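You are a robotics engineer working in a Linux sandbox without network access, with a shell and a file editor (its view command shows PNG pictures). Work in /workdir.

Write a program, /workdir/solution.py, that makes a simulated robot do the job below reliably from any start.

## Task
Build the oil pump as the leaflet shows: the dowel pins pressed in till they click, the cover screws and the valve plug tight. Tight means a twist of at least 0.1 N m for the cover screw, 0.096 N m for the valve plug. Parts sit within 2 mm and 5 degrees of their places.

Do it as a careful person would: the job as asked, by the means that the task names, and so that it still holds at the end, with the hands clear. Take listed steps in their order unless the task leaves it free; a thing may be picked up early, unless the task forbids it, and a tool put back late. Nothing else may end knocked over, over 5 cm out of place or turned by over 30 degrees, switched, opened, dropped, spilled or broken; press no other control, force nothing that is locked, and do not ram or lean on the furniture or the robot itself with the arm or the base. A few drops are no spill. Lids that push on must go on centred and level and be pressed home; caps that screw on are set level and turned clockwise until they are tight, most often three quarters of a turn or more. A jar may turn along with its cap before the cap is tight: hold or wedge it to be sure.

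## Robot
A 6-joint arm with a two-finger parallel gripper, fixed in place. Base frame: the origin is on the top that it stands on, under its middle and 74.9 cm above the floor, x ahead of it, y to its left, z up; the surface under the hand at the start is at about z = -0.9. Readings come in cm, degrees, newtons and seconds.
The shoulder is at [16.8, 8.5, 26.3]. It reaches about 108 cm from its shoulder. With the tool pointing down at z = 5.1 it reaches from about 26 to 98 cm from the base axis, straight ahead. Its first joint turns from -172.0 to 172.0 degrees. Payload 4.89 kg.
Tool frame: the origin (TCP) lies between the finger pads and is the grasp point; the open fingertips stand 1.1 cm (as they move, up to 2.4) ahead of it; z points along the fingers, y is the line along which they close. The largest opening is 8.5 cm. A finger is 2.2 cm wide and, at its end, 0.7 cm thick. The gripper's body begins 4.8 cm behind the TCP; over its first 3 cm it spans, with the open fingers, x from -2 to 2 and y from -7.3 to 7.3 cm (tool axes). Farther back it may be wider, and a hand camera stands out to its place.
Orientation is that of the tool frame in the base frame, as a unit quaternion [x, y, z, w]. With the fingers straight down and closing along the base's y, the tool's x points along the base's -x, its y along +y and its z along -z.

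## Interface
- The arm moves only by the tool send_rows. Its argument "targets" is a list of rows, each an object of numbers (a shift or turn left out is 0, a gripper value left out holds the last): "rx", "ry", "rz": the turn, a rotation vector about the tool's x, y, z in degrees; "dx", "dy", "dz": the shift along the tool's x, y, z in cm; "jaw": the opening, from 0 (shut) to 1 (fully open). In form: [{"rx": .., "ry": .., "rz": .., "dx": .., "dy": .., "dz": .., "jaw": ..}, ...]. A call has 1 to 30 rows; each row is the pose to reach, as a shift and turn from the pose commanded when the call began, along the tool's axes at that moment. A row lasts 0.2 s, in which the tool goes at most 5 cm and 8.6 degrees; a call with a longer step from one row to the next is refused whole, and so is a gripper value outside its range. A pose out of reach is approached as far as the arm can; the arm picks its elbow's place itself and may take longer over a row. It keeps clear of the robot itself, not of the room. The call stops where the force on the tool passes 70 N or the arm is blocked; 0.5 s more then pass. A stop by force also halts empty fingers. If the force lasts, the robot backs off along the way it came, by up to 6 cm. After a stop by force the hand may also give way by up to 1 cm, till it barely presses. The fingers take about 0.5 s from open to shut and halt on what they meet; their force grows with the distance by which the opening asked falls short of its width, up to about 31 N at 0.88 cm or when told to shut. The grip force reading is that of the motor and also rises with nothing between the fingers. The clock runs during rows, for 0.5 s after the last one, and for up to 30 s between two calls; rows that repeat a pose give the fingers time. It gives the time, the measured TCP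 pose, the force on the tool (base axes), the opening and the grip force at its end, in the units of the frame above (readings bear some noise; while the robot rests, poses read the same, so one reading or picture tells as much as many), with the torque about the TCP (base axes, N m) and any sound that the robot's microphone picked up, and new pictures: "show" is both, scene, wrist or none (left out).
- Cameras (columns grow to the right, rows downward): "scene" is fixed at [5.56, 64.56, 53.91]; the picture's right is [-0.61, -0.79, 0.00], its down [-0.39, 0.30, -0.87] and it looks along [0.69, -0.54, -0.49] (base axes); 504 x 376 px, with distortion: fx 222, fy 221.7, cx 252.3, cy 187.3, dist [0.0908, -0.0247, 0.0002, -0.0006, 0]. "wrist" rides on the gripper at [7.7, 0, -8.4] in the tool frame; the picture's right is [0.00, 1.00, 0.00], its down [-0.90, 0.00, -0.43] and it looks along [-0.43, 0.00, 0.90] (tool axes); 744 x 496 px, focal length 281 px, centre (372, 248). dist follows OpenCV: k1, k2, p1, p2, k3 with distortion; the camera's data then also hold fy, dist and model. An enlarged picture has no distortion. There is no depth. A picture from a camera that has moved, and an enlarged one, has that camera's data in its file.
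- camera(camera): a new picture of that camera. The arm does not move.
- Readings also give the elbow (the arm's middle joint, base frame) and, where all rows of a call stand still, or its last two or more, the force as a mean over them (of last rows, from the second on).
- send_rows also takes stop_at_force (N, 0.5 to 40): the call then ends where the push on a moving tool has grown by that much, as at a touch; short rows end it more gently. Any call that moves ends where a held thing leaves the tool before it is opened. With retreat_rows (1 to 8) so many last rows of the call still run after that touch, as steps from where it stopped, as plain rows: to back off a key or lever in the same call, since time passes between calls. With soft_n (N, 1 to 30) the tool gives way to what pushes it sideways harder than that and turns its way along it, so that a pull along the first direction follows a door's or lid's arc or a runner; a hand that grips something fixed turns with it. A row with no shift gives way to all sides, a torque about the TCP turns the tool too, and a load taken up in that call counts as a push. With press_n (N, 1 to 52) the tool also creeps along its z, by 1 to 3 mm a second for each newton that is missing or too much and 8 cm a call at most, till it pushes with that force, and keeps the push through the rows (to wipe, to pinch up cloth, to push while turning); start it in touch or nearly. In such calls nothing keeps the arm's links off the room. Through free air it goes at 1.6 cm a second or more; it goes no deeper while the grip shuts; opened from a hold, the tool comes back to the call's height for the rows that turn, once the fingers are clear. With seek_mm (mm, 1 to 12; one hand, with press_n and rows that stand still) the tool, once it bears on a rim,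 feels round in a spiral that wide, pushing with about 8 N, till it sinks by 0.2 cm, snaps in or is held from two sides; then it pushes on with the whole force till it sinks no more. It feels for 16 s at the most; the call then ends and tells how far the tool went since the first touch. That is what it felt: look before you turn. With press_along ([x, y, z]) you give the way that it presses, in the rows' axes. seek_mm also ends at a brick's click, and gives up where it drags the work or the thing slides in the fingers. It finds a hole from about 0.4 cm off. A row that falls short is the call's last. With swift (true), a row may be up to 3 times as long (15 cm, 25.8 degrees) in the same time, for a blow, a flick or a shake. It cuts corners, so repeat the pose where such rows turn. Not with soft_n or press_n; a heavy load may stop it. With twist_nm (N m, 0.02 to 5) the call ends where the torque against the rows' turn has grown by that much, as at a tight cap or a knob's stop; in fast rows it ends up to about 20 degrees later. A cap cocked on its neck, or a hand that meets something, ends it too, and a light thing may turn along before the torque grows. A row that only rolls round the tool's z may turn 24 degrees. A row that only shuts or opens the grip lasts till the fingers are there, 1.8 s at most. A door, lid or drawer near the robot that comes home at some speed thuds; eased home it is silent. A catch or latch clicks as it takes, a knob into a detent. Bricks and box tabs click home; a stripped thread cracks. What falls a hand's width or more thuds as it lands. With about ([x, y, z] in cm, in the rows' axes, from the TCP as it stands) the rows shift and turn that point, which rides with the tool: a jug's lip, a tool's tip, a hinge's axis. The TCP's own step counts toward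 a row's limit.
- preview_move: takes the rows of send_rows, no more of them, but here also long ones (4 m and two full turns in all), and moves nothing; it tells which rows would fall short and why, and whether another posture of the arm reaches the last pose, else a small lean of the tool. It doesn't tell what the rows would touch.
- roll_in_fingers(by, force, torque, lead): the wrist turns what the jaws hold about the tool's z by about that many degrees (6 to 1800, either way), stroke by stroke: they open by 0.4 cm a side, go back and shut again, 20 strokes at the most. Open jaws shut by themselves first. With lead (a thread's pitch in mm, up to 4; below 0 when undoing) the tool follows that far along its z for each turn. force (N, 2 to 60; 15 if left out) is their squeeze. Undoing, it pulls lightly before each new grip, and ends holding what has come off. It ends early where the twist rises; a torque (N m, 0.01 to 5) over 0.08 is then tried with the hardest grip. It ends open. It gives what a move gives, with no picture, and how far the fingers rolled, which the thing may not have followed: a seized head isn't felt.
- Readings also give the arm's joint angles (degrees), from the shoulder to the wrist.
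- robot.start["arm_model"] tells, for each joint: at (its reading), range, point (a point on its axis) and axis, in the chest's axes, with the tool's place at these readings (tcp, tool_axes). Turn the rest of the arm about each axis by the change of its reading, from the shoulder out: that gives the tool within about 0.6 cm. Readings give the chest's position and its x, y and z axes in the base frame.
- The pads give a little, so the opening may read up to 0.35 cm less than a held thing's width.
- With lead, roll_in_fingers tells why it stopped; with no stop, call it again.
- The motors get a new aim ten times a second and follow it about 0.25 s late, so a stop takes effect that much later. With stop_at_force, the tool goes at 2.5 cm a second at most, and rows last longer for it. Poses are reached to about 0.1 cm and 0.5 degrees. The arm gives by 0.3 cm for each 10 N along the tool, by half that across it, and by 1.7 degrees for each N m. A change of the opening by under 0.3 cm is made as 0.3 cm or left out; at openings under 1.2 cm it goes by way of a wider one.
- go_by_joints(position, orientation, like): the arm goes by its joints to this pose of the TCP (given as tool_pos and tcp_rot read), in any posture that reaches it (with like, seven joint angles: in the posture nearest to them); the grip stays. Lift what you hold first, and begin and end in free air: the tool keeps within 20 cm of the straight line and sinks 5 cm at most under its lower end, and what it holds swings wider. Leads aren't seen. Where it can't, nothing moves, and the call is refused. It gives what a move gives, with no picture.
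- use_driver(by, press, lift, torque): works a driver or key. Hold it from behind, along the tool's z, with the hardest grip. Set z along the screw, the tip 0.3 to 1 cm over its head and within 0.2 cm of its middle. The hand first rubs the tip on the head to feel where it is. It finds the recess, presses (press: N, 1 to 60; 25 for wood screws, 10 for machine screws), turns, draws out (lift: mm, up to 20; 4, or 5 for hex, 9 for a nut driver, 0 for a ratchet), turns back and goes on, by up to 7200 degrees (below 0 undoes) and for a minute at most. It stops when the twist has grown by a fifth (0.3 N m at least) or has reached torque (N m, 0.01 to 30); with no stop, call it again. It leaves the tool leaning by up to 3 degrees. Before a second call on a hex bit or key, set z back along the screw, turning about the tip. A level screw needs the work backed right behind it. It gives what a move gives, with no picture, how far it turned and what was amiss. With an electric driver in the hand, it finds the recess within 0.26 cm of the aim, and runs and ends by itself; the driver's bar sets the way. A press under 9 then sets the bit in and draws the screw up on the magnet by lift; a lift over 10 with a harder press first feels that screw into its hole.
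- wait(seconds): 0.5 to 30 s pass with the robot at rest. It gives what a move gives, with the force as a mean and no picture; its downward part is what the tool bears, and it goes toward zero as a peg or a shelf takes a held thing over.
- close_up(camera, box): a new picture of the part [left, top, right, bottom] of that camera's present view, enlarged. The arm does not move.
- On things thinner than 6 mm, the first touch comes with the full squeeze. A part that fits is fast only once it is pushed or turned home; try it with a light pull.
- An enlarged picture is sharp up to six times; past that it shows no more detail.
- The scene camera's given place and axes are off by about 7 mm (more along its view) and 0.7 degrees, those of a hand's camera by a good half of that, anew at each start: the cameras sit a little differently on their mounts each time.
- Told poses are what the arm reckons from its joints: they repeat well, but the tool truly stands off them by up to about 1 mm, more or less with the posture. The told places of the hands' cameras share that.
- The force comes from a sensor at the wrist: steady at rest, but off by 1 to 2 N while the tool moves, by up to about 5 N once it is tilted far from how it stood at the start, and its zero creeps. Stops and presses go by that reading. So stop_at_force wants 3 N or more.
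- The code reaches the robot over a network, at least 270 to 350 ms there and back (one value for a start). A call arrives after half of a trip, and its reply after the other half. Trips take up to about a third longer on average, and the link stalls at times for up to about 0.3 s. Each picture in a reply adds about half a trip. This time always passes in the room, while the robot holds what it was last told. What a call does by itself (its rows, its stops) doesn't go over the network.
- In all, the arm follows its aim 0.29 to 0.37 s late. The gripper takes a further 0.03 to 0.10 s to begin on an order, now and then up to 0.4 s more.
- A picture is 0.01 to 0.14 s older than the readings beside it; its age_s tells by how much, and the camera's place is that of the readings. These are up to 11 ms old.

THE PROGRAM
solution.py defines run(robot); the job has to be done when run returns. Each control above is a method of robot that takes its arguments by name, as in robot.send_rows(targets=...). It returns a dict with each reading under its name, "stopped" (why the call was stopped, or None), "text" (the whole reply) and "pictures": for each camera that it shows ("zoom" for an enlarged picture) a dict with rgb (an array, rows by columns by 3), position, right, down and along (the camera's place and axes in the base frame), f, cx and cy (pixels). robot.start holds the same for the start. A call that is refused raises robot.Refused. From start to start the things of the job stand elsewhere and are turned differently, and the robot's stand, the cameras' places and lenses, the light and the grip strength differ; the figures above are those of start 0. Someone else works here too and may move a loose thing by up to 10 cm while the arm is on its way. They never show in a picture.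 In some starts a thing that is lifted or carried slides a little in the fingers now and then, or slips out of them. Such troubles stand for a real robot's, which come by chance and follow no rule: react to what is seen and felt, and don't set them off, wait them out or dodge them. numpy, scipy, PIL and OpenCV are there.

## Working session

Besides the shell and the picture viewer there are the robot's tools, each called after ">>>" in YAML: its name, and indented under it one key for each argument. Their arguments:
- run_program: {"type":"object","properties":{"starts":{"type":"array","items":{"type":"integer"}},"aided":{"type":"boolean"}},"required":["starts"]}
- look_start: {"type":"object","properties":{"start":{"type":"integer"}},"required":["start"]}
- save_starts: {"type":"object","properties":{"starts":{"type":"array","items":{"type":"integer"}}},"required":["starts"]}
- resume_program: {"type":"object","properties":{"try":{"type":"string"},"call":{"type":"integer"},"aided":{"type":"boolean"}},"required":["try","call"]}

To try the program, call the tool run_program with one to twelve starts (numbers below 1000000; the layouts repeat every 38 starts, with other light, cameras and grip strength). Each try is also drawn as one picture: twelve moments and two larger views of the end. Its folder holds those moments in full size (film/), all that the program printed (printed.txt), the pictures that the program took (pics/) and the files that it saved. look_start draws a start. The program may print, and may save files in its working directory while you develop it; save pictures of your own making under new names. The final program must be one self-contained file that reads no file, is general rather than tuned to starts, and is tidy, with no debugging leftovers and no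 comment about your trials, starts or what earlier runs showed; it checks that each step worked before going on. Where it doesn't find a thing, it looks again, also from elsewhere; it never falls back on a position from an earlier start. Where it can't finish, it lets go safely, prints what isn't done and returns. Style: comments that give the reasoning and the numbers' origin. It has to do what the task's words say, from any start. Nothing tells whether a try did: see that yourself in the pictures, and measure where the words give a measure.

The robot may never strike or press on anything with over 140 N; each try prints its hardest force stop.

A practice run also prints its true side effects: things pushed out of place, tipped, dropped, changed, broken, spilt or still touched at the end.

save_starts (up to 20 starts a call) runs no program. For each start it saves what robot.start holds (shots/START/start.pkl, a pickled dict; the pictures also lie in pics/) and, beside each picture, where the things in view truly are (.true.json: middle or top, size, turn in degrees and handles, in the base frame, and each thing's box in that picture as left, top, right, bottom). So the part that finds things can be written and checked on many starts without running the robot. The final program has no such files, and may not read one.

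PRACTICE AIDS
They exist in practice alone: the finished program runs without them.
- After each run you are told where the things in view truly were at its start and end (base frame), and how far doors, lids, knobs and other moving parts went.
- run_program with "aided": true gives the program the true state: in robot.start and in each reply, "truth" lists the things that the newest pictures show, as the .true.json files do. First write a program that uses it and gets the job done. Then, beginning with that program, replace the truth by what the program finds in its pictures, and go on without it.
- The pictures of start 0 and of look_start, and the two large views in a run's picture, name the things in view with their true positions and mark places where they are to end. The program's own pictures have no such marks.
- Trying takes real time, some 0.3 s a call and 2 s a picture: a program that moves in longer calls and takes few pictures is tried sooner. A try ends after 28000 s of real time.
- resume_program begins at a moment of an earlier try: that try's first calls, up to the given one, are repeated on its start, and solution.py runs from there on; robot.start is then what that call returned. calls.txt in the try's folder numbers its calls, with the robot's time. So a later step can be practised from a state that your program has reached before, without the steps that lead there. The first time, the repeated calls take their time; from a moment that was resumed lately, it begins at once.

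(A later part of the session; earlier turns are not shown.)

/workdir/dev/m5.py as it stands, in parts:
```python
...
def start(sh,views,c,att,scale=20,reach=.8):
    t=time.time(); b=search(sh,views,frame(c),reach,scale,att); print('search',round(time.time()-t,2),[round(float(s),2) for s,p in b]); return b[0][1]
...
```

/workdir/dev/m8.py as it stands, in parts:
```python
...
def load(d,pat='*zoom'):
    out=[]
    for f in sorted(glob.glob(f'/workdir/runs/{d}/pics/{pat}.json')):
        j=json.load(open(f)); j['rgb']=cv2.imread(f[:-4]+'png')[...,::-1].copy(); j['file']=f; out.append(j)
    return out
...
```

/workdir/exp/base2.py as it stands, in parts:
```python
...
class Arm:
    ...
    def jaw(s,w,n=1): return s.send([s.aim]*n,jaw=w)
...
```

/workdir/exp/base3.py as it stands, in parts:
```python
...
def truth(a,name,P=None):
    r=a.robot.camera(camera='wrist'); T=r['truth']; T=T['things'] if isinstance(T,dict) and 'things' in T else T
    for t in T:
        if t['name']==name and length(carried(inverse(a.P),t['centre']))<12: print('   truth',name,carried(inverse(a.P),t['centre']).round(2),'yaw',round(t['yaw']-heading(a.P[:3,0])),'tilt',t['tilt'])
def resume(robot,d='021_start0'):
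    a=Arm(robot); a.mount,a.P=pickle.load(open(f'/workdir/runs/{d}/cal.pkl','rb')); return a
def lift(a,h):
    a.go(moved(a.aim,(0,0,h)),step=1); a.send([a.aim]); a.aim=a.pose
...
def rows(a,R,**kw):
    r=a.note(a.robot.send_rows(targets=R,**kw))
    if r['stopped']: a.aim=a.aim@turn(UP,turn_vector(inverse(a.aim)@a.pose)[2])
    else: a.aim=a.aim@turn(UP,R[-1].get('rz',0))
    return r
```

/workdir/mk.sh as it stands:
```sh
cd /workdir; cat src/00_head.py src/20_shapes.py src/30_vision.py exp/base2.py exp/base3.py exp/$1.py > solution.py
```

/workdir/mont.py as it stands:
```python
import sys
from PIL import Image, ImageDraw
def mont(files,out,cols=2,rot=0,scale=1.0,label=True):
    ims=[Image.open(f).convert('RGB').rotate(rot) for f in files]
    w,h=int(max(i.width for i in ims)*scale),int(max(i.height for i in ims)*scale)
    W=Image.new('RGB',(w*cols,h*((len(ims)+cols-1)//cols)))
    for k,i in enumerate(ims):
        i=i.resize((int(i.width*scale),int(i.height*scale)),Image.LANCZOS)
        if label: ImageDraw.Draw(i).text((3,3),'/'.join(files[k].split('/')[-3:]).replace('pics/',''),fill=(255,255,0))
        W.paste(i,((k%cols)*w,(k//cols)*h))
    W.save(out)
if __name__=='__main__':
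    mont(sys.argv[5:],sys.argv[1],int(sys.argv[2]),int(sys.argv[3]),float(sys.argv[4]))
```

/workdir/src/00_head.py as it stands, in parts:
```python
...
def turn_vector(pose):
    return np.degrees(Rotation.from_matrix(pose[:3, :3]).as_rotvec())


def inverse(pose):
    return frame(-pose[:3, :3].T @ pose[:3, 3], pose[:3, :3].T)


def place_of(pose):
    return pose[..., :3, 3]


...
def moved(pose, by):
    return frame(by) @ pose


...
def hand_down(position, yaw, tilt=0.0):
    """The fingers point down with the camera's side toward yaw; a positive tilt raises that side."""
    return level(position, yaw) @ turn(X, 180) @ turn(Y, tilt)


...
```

View /workdir/pics/m.png

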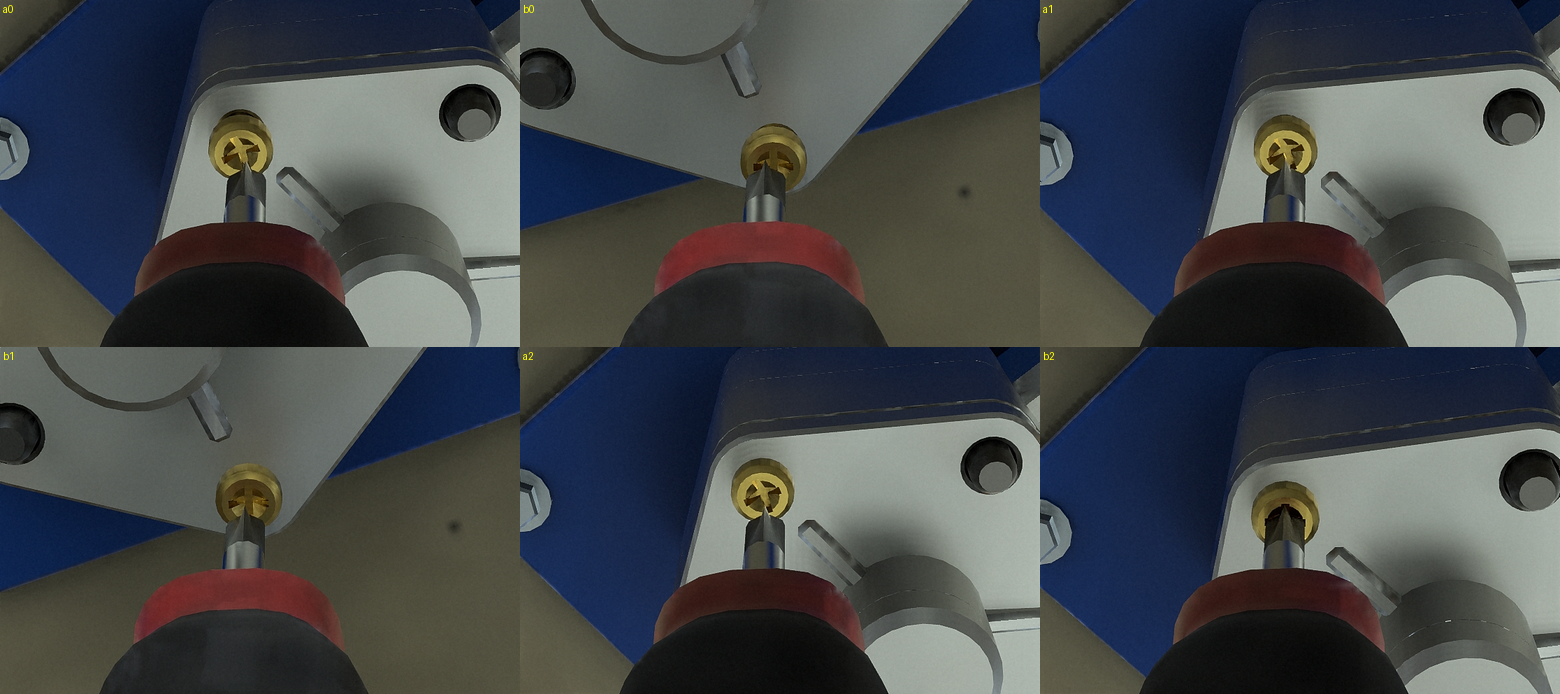

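```bash
cd /workdir && cat > exp/e21.py <<'E'
def run(robot):
    a=resume(robot); P=a.P
    rows(a,[{'jaw':.36}]+[{'rz':-20.*i} for i in range(1,7)]); a.jaw(0)
    out=[]
    for d in [2]*20+[4]*14:
        r=rows(a,[{'rz':d}]*2); out.append(f"{r['joint angles'][-1]}:{r['wrist_torque'][2]}{r.get('heard','')}/{r['opening']}")
        if r.get('heard'): break
    print(' '.join(out),r['ft_force'],r['opening']); truth(a,'valve plug')
    a.jaw(3.2); lift(a,20)
    res=[]
    for x,y,z in ((30.5,8.3,2.7),(25.7,13.4,2.0),(9,-25,2.),(14,-30,2.),(30,0,2.),(25,-15,2)):
        o=[]
        for yaw in range(0,360,45):
            T=hand_down((x,y,z),yaw); R=[]
            for p in (hand_down((x*1.6,y*1.6,25),180),hand_down((x*1.6,y*1.6,25),(yaw+180)/2),hand_down((x*1.6,y*1.6,25),yaw),moved(T,(0,0,23)),T):
                st=inverse(a.aim)@p; R.append(dict(zip(('dx','dy','dz','rx','ry','rz'),map(float,np.r_[place_of(st),turn_vector(st)]))))
            r=robot.preview_move(targets=R); o.append(r['text'][:150]); res.append(((x,y,z,yaw),r))
    pickle.dump(res,open('prev.pkl','wb'))
E
bash mk.sh e21
```

```text
(no output)
```

>>> resume_program:
  try: "023_start0"
  call: 212
  aided: true

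```text
start 0: the program ran to its end; ended at 509 s after 88 calls; force stops 0; side effects: none; picture: runs/026_start0/film.png
truly, at the start (base frame, cm): outer rotor middle [73.5, -28.9, 3.2], turned 143.0 degrees; inner rotor middle [46.1, -8.0, 2.0], turned -86.0 degrees; pump cover middle [58.0, -32.4, 0.6], turned 138.0 degrees; relief plunger middle [30.5, 8.3, 0.1], turned -161.0 degrees; relief spring middle [40.3, 1.8, 0.2], turned 131.0 degrees; dowel pin middle [60.7, 2.5, -0.5], turned -45.0 degrees; cover screw middle [55.8, 28.5, -0.5], turned 174.0 degrees; cover screw middle [31.1, 21.6, -0.5], turned -179.0 degrees; cover screw middle [28.3, 19.6, -0.5], turned 87.0 degrees; valve plug middle [53.3, 16.6, 0.2], turned -84.0 degrees; leaflet middle [32.8, -36.0, 12.4], turned 143.0 degrees; stubby screwdriver middle [33.5, -3.5, 4.7], turned -123.0 degrees; screwdriver stand middle [33.7, -3.2, 1.2], turned 142.0 degrees
truly, at the end (base frame, cm): pump cover middle [57.3, -11.2, 6.6], turned 130.0 degrees; relief plunger middle [30.5, 8.3, 0.1], turned -161.0 degrees; dowel pin middle [54.5, -9.3, 5.2], turned 155.0 degrees; dowel pin middle [64.7, -8.9, 0.0], turned 41.0 degrees; cover screw middle [54.9, -13.2, 5.7], turned -159.0 degrees; cover screw middle [31.1, 21.6, -0.5], turned -179.0 degrees; cover screw middle [28.3, 19.6, -0.5], turned 87.0 degrees; valve plug middle [52.6, -4.6, 6.2], turned -90.0 degrees; stubby screwdriver middle [33.5, -3.5, 4.7], turned -123.0 degrees; screwdriver stand middle [33.7, -3.2, 1.2], turned 142.0 degrees; screw block middle [42.2, 9.2, 0.0], turned 130.0 degrees; rotor block middle [71.4, -25.8, 0.6], turned 123.0 degrees; leaflet middle [32.8, -36.0, 12.4], turned 143.0 degrees
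10.4:0.47/1.91 12.3:0.55/1.94 14.3:0.5/2.02 16.3:0.46/2.05 18.4:0.43/2.05 20.6:0.4/2.09 22.5:0.36/2.12 24.5:0.35/2.12 26.2:0.37/2.16 28.3:0.33/2.16 30.5:0.32/2.16 32.6:0.29/2.16 34.9:0.28/2.2 36.5:0.24/2.2 38.8:0.23/2.2 40.8:0.19/2.2 42.8:0.19/2.16 44.8:0.16/2.16 47.0:0.13/2.16 49.0:0.1/2.16 53.0:0.02/2.12 57.2:0.0/2.05 61.1:-0.05/2.02 65.2:-0.03/1.91 68.5:0.34/1.91 72.3:0.55/1.94 76.2:0.47/2.05 80.3:0.44/2.09 84.4:0.39/2.12 88.6:0.35/2.16 92.7:0.31/2.16 96.6:0.25/2.2 101.0:0.2/2.2 105.1:0.16/2.16 [0.3, -0.9, -0.5] 2.16
   truth valve plug [8.03 0.01 1.12] yaw -220 tilt 0
```

```bash
cd /workdir && python3 -c "
import pickle
R=pickle.load(open('runs/026_start0/prev.pkl','rb'))
print(R[0][1].keys()); print(R[2][1]); print(R[6][1])
for k,r in R: print(k,r['text'][:140].replace('\n',' | '))
"
```

```text
dict_keys(['stopped', 'text', 'would fall short', 'truth', 'pictures'])
{'stopped': None, 'text': "would fall short: row 5 (row 5: the arm would meet the robot's body; short by 8.4 cm and 0.0 degrees; no clear posture reaches the last pose from here; it does with the tool turned by [0.0, 15.0, 0.0] degrees about the base axes)", 'would fall short': "row 5 (row 5: the arm would meet the robot's body; short by 8.4 cm and 0.0 degrees; no clear posture reaches the last pose from here; it does with the tool turned by [0.0, 15.0, 0.0] degrees about the base axes)", 'truth': [{'name': 'pump cover', 'centre': [57.3, -11.2, 6.6], 'size': [8.4, 8.2, 2.9], 'yaw': 130.0, 'tilt': 0, 'foot_top_z': [5.1, 8.0]}, {'name': 'relief plunger', 'centre': [30.5, 8.3, 0.1], 'size': [1.4, 1.4, 2.0], 'yaw': -161.0, 'tilt': 0, 'foot_top_z': [-0.9, 1.1]}, {'name': 'dowel pin', 'centre': [54.5, -9.3, 5.2], 'size': [0.8, 0.8, 2.2], 'yaw': 155.0, 'tilt': 1, 'foot_top_z': [4.1, 6.3]}, {'name': 'dowel pin',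 'centre': [64.7, -8.9, 0.0], 'size': [0.8, 0.8, 2.2], 'yaw': 41.0, 'tilt': 52, 'foot_top_z': [-1.0, 1.0]}, {'name': 'valve plug', 'centre': [52.6, -4.6, 6.2], 'size': [2.3, 2.3, 2.1], 'yaw': -90.0, 'tilt': 0, 'foot_top_z': [5.1, 7.2]}, {'name': 'stubby screwdriver', 'centre': [33.5, -3.5, 4.7], 'size': [9.5, 3.6, 3.3], 'yaw': -123.0, 'tilt': 83, 'foot_top_z': [-0.2, 9.7], 'handles': [[33.7, -3.2, 7.3]]}, {'name': 'screwdriver stand', 'centre': [33.7, -3.2, 1.2], 'size': [9.0, 9.0, 4.2], 'yaw': 142.0, 'tilt': 0, 'foot_top_z': [-0.9, 3.3]}, {'name': 'screw block', 'centre': [42.2, 9.2, 0.0], 'size': [20.0, 10.0, 1.7], 'yaw': 130.0, 'tilt': 0, 'foot_top_z': [-0.9, 0.8]}, {'name': 'rotor block', 'centre': [71.4, -25.8, 0.6], 'size': [16.0, 10.0, 2.9], 'yaw': 123.0, 'tilt': 0, 'foot_top_z': [-0.9, 2.0]}, {'name': 'leaflet', 'centre': [32.8, -36.0, 12.4], 'size': [42.0, 19.3, 26.5], 'yaw': 143.0, 'tilt': 0, 'foot_top_z': [-0.9, 25.6]}], 'pictures': {}}
{'stopped': None, 'text': 'would fall short: row 3, 4, 5 (row 3: joint 6 at its end (1 is at the shoulder); short by 0.2 cm and 94.0 degrees; no clear posture reaches the last pose from here; it does with the tool turned by [0.0, -15.0, 0.0] degrees about the base axes)', 'would fall short': 'row 3, 4, 5 (row 3: joint 6 at its end (1 is at the shoulder); short by 0.2 cm and 94.0 degrees; no clear posture reaches the last pose from here; it does with the tool turned by [0.0, -15.0, 0.0] degrees about the base axes)', 'truth': [{'name': 'pump cover', 'centre': [57.3, -11.2, 6.6], 'size': [8.4, 8.2, 2.9], 'yaw': 130.0, 'tilt': 0, 'foot_top_z': [5.1, 8.0]}, {'name': 'relief plunger', 'centre': [30.5, 8.3, 0.1], 'size': [1.4, 1.4, 2.0], 'yaw': -161.0, 'tilt': 0, 'foot_top_z': [-0.9, 1.1]}, {'name': 'dowel pin', 'centre': [54.5, -9.3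, 5.2], 'size': [0.8, 0.8, 2.2], 'yaw': 155.0, 'tilt': 1, 'foot_top_z': [4.1, 6.3]}, {'name': 'dowel pin', 'centre': [64.7, -8.9, 0.0], 'size': [0.8, 0.8, 2.2], 'yaw': 41.0, 'tilt': 52, 'foot_top_z': [-1.0, 1.0]}, {'name': 'valve plug', 'centre': [52.6, -4.6, 6.2], 'size': [2.3, 2.3, 2.1], 'yaw': -90.0, 'tilt': 0, 'foot_top_z': [5.1, 7.2]}, {'name': 'stubby screwdriver', 'centre': [33.5, -3.5, 4.7], 'size': [9.5, 3.6, 3.3], 'yaw': -123.0, 'tilt': 83, 'foot_top_z': [-0.2, 9.7], 'handles': [[33.7, -3.2, 7.3]]}, {'name': 'screwdriver stand', 'centre': [33.7, -3.2, 1.2], 'size': [9.0, 9.0, 4.2], 'yaw': 142.0, 'tilt': 0, 'foot_top_z': [-0.9, 3.3]}, {'name': 'screw block', 'centre': [42.2, 9.2, 0.0], 'size': [20.0, 10.0, 1.7], 'yaw': 130.0, 'tilt': 0, 'foot_top_z': [-0.9, 0.8]}, {'name': 'rotor block', 'centre': [71.4, -25.8, 0.6], 'size': [16.0, 10.0, 2.9], 'yaw': 123.0, 'tilt': 0, 'foot_top_z': [-0.9, 2.0]}, {'name': 'leaflet', 'centre': [32.8, -36.0, 12.4], 'size': [42.0, 19.3, 26.5], 'yaw': 143.0, 'tilt': 0, 'foot_top_z': [-0.9, 25.6]}], 'pictures': {}}
(30.5, 8.3, 2.7, 0) would fall short: row 3, 4, 5 (row 3: joint 6 at its end (1 is at the shoulder); short by 0.1 cm and 4.0 degrees; no clear posture reaches t
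(30.5, 8.3, 2.7, 45) would fall short: row 5 (row 5: the arm would meet the robot's body; short by 8.4 cm and 0.0 degrees; no clear posture reaches the last pose
(30.5, 8.3, 2.7, 90) would fall short: row 5 (row 5: the arm would meet the robot's body; short by 8.4 cm and 0.0 degrees; no clear posture reaches the last pose
(30.5, 8.3, 2.7, 135) would fall short: row 5 (row 5: the arm would meet the robot's body; short by 8.4 cm and 0.0 degrees; no clear posture reaches the last pose
(30.5, 8.3, 2.7, 180) would fall short: row 5 (row 5: the arm would meet the robot's body; short by 8.4 cm and 0.0 degrees; no clear posture reaches the last pose
(30.5, 8.3, 2.7, 225) would fall short: row 5 (row 5: the arm would meet the robot's body; short by 8.4 cm and 0.0 degrees; no clear posture reaches the last pose
(30.5, 8.3, 2.7, 270) would fall short: row 3, 4, 5 (row 3: joint 6 at its end (1 is at the shoulder); short by 0.2 cm and 94.0 degrees; no clear posture reaches 
(30.5, 8.3, 2.7, 315) would fall short: row 2, 3, 4, 5 (row 2: joint 6 at its end (1 is at the shoulder); short by 0.1 cm and 117.0 degrees; no clear posture reac
(25.7, 13.4, 2.0, 0) would fall short: row 3, 4, 5 (row 3: joint 6 at its end (1 is at the shoulder); short by 0.2 cm and 17.0 degrees; another posture of the ar
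(25.7, 13.4, 2.0, 45) would fall short: row 5 (row 5: the arm would meet the robot's body; short by 11.7 cm and 0.0 degrees; another posture of the arm reaches th
(25.7, 13.4, 2.0, 90) would fall short: row 5 (row 5: the arm would meet the robot's body; short by 11.8 cm and 0.0 degrees; another posture of the arm reaches th
(25.7, 13.4, 2.0, 135) would fall short: row 5 (row 5: the arm would meet the robot's body; short by 11.7 cm and 0.0 degrees; another posture of the arm reaches th
(25.7, 13.4, 2.0, 180) would fall short: row 5 (row 5: the arm would meet the robot's body; short by 11.8 cm and 0.0 degrees; no clear posture reaches the last pos
(25.7, 13.4, 2.0, 225) would fall short: row 5 (row 5: the arm would meet the robot's body; short by 11.7 cm and 0.0 degrees; another posture of the arm reaches th
(25.7, 13.4, 2.0, 270) would fall short: row 3, 4, 5 (row 3: joint 6 at its end (1 is at the shoulder); short by 0.1 cm and 107.0 degrees; another posture of the a
(25.7, 13.4, 2.0, 315) would fall short: row 2, 3, 4, 5 (row 2: joint 6 at its end (1 is at the shoulder); short by 0.1 cm and 129.0 degrees; another posture of th
(9, -25, 2.0, 0) would fall short: row 5 (row 5: the arm would meet the robot's body; short by 10.4 cm and 0.0 degrees; no clear posture reaches the last pos
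(9, -25, 2.0, 45) would fall short: row 5 (row 5: the arm would meet the robot's body; short by 10.4 cm and 0.0 degrees; no clear posture reaches the last pos
(9, -25, 2.0, 90) would fall short: row 5 (row 5: the arm would meet the robot's body; short by 10.4 cm and 0.0 degrees; no clear posture reaches the last pos
(9, -25, 2.0, 135) would fall short: row 5 (row 5: the arm would meet the robot's body; short by 10.4 cm and 0.0 degrees; no clear posture reaches the last pos
(9, -25, 2.0, 180) would fall short: row 5 (row 5: the arm would meet the robot's body; short by 10.4 cm and 0.0 degrees; no clear posture reaches the last pos
(9, -25, 2.0, 225) would fall short: row 5 (row 5: the arm would meet the robot's body; short by 10.4 cm and 0.0 degrees; no clear posture reaches the last pos
(9, -25, 2.0, 270) would fall short: row 5 (row 5: the arm would meet the robot's body; short by 10.4 cm and 0.0 degrees; no clear posture reaches the last pos
(9, -25, 2.0, 315) would fall short: row 2, 3, 5 (row 2: joint 6 at its end (1 is at the shoulder); short by 0.1 cm and 20.0 degrees; no clear posture reaches 
(14, -30, 2.0, 0) every row is in reach
(14, -30, 2.0, 45) every row is in reach
(14, -30, 2.0, 90) every row is in reach
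(14, -30, 2.0, 135) every row is in reach
(14, -30, 2.0, 180) every row is in reach
(14, -30, 2.0, 225) every row is in reach
(14, -30, 2.0, 270) would fall short: row 3, 4 (row 3: joint 6 at its end (1 is at the shoulder); short by 0.1 cm and 8.0 degrees; another posture of the arm re
(14, -30, 2.0, 315) would fall short: row 2, 3 (row 2: joint 6 at its end (1 is at the shoulder); short by 0.1 cm and 31.0 degrees; another posture of the arm r
(30, 0, 2.0, 0) would fall short: row 5 (row 5: the arm would meet the robot's body; short by 11.7 cm and 0.0 degrees; another posture of the arm reaches th
(30, 0, 2.0, 45) would fall short: row 5 (row 5: the arm would meet the robot's body; short by 11.7 cm and 0.0 degrees; another posture of the arm reaches th
(30, 0, 2.0, 90) would fall short: row 5 (row 5: the arm would meet the robot's body; short by 11.7 cm and 0.0 degrees; another posture of the arm reaches th
(30, 0, 2.0, 135) would fall short: row 5 (row 5: the arm would meet the robot's body; short by 11.7 cm and 0.0 degrees; another posture of the arm reaches th
(30, 0, 2.0, 180) would fall short: row 5 (row 5: the arm would meet the robot's body; short by 11.7 cm and 0.0 degrees; another posture of the arm reaches th
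(30, 0, 2.0, 225) would fall short: row 5 (row 5: the arm would meet the robot's body; short by 11.7 cm and 0.0 degrees; another posture of the arm reaches th
(30, 0, 2.0, 270) would fall short: row 3, 4, 5 (row 3: joint 6 at its end (1 is at the shoulder); short by 0.1 cm and 76.0 degrees; another posture of the ar
(30, 0, 2.0, 315) would fall short: row 2, 3, 4, 5 (row 2: joint 6 at its end (1 is at the shoulder); short by 0.2 cm and 98.0 degrees; another posture of the
(25, -15, 2, 0) would fall short: row 5 (row 5: the arm would meet the robot's body; short by 11.5 cm and 0.0 degrees; another posture of the arm reaches th
(25, -15, 2, 45) would fall short: row 5 (row 5: the arm would meet the robot's body; short by 11.5 cm and 0.0 degrees; another posture of the arm reaches th
(25, -15, 2, 90) would fall short: row 5 (row 5: the arm would meet the robot's body; short by 11.5 cm and 0.0 degrees; another posture of the arm reaches th
(25, -15, 2, 135) would fall short: row 5 (row 5: the arm would meet the robot's body; short by 11.5 cm and 0.0 degrees; another posture of the arm reaches th
(25, -15, 2, 180) would fall short: row 5 (row 5: the arm would meet the robot's body; short by 11.5 cm and 0.0 degrees; another posture of the arm reaches th
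(25, -15, 2, 225) would fall short: row 5 (row 5: the arm would meet the robot's body; short by 11.5 cm and 0.0 degrees; another posture of the arm reaches th
(25, -15, 2, 270) would fall short: row 3, 4, 5 (row 3: joint 6 at its end (1 is at the shoulder); short by 0.2 cm and 40.0 degrees; another posture of the ar
(25, -15, 2, 315) would fall short: row 2, 3, 5 (row 2: joint 6 at its end (1 is at the shoulder); short by 0.1 cm and 64.0 degrees; another posture of the ar
```

```bash
cd /workdir && cat > dev/layouts.py <<'E'
import json,numpy as np
def things(k):
    out=[]
    for cam in('scene','wrist'):
        d=json.load(open(f'/workdir/shots/{k}/pics/000_{cam}.true.json'))
        for t in d['things']:
            if not any(o['name']==t['name'] and o['centre']==t['centre'] for o in out): out.append(t)
    return out
if __name__=='__main__':
    from collections import defaultdict
    T=defaultdict(list)
    for k in range(38):
        for t in things(k): T[t['name']].append((k,t['tilt'],t['centre'][2]))
    for n,v in T.items():
        from collections import Counter
        c=Counter(x[1] for x in v); print(n,len(v),dict(c),[ (x[0],x[1]) for x in v if c[x[1]]<4])
E
python3 dev/layouts.py; python3 - <<'E'
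import pickle,numpy as np
for k in (0,5,17,30):
    s=pickle.load(open(f'/workdir/shots/{k}/start.pkl','rb')); m=s['arm_model']
    print(s['chest position'],s['tool_pos'],s['joint angles'], str(m)[:230])
E
python3 mont.py pics/m.png 5 0 0.75 $(for k in 1 2 3 4 6 7 9 11 12 15 18 21 25 28 33; do echo shots/$k/pics/000_scene.png; done)
```

```text
outer rotor 35 {0: 35} []
inner rotor 35 {0: 29, 90: 4, 51: 1, 45: 1} [(26, 51), (29, 45)]
pump cover 38 {0: 38} []
relief plunger 37 {0: 35, 90: 2} [(5, 90), (20, 90)]
relief spring 32 {0: 31, 90: 1} [(13, 90)]
dowel pin 60 {90: 60} []
cover screw 90 {80: 81, 106: 1, 109: 1, 81: 5, 107: 1, 53: 1} [(4, 106), (13, 109), (27, 107), (37, 53)]
valve plug 33 {0: 32, 93: 1} [(20, 93)]
leaflet 22 {0: 22} []
stubby screwdriver 30 {83: 30} []
screwdriver stand 31 {0: 31} []
screw block 25 {0: 25} []
rotor block 11 {0: 11} []
[0.02, -0.02, 26.3] [39.21, -20.52, 34.0] [-51.8, -15.7, 0.0, 119.0, 103.3, 90.0, -51.8] {'at': [-51.82, -15.67, 0.0, 118.99, 103.32, 89.98, -51.82], 'range': [[-170.0, 170.0], [-95.0, 112.0], [0.0, 0.0], [2.0, 164.0], [-66.0, 273.0], [-170.0, 170.0], [-175.0, 175.0]], 'point': [[6.0, 0.0, 0.0], [16.85, 8.53, 0.0], [1
[-0.01, 0.01, 26.3] [43.5, -43.27, 26.29] [-62.6, 14.1, 0.0, 101.7, 115.8, 90.0, -62.6] {'at': [-62.6, 14.1, 0.0, 101.66, 115.76, 90.0, -62.61], 'range': [[-170.0, 170.0], [-95.0, 112.0], [0.0, 0.0], [2.0, 164.0], [-66.0, 273.0], [-170.0, 170.0], [-175.0, 175.0]], 'point': [[6.0, 0.0, 0.0], [18.25, 6.35, 0.0], [18.25
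[0.01, 0.02, 26.3] [56.82, 11.02, 25.83] [-2.7, 7.6, 0.0, 110.3, 117.9, 90.0, -2.7] {'at': [-2.71, 7.64, 0.0, 110.34, 117.95, 90.04, -2.7], 'range': [[-170.0, 170.0], [-95.0, 112.0], [0.0, 0.0], [2.0, 164.0], [-66.0, 273.0], [-170.0, 170.0], [-175.0, 175.0]], 'point': [[6.0, 0.0, 0.0], [6.65, 13.78, 0.0], [6.65, 
[-0.01, 0.0, 26.29] [37.38, 24.07, 28.73] [17.7, -12.3, 0.0, 124.5, 112.2, 90.0, 17.7] {'at': [17.7, -12.25, 0.0, 124.55, 112.21, 90.04, 17.75], 'range': [[-170.0, 170.0], [-95.0, 112.0], [0.0, 0.0], [2.0, 164.0], [-66.0, 273.0], [-170.0, 170.0], [-175.0, 175.0]], 'point': [[6.0, 0.0, 0.0], [1.8, 13.15, 0.0], [1.8, 
```

View /workdir/pics/m.png

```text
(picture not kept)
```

```bash
cd /workdir && python3 mont.py pics/m.png 3 0 1.25 $(for k in 1 2 28 21 3 25; do echo shots/$k/pics/000_scene.png; done); python3 - <<'E'
import pickle,numpy as np
s=pickle.load(open('/workdir/shots/0/start.pkl','rb')); m=s['arm_model']
for k,v in m.items(): print(k,v)
print(s.keys()); print({k:v for k,v in s['pictures']['wrist'].items() if k!='rgb'})
E
```

```text
at [-51.82, -15.67, 0.0, 118.99, 103.32, 89.98, -51.82]
range [[-170.0, 170.0], [-95.0, 112.0], [0.0, 0.0], [2.0, 164.0], [-66.0, 273.0], [-170.0, 170.0], [-175.0, 175.0]]
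point [[6.0, 0.0, 0.0], [16.85, 8.53, 0.0], [16.85, 8.53, 0.0], [-0.55, 9.46, 40.92], [23.03, -20.53, 31.9], [33.02, -12.67, 31.9], [39.2, -20.53, 21.9]]
axis [[0.0, 0.0, 1.0], [0.786, 0.6182, 0.0], [0.0, 0.0, 0.0], [0.786, 0.6182, 0.0], [-0.786, -0.6182, 0.0], [-0.6182, 0.786, -0.0001], [0.0003, 0.0002, -1.0]]
slides [False, False, False, False, False, False, False]
tcp [39.21, -20.53, 7.69]
tool_axes [[-1.0, -0.0001, -0.0003], [-0.0001, 1.0, 0.0002], [0.0003, 0.0002, -1.0]]
dict_keys(['stopped', 'text', 'time', 'tool_pos', 'tcp_rot', 'ft_force', 'wrist_torque', 'opening', 'finger_force', 'joint angles', 'elbow', 'chest position', 'chest axes', 'pictures', 'arm_model'])
{'position': array([ 31.47, -20.57,  42.47]), 'right': array([-0.0012,  1.    ,  0.001 ]), 'down': array([9.028e-01, 7.000e-04, 4.302e-01]), 'along': array([ 0.4302,  0.0014, -0.9028]), 'f': 281.2, 'cx': 372.0, 'cy': 248.0, 'age_s': 0.05}
```

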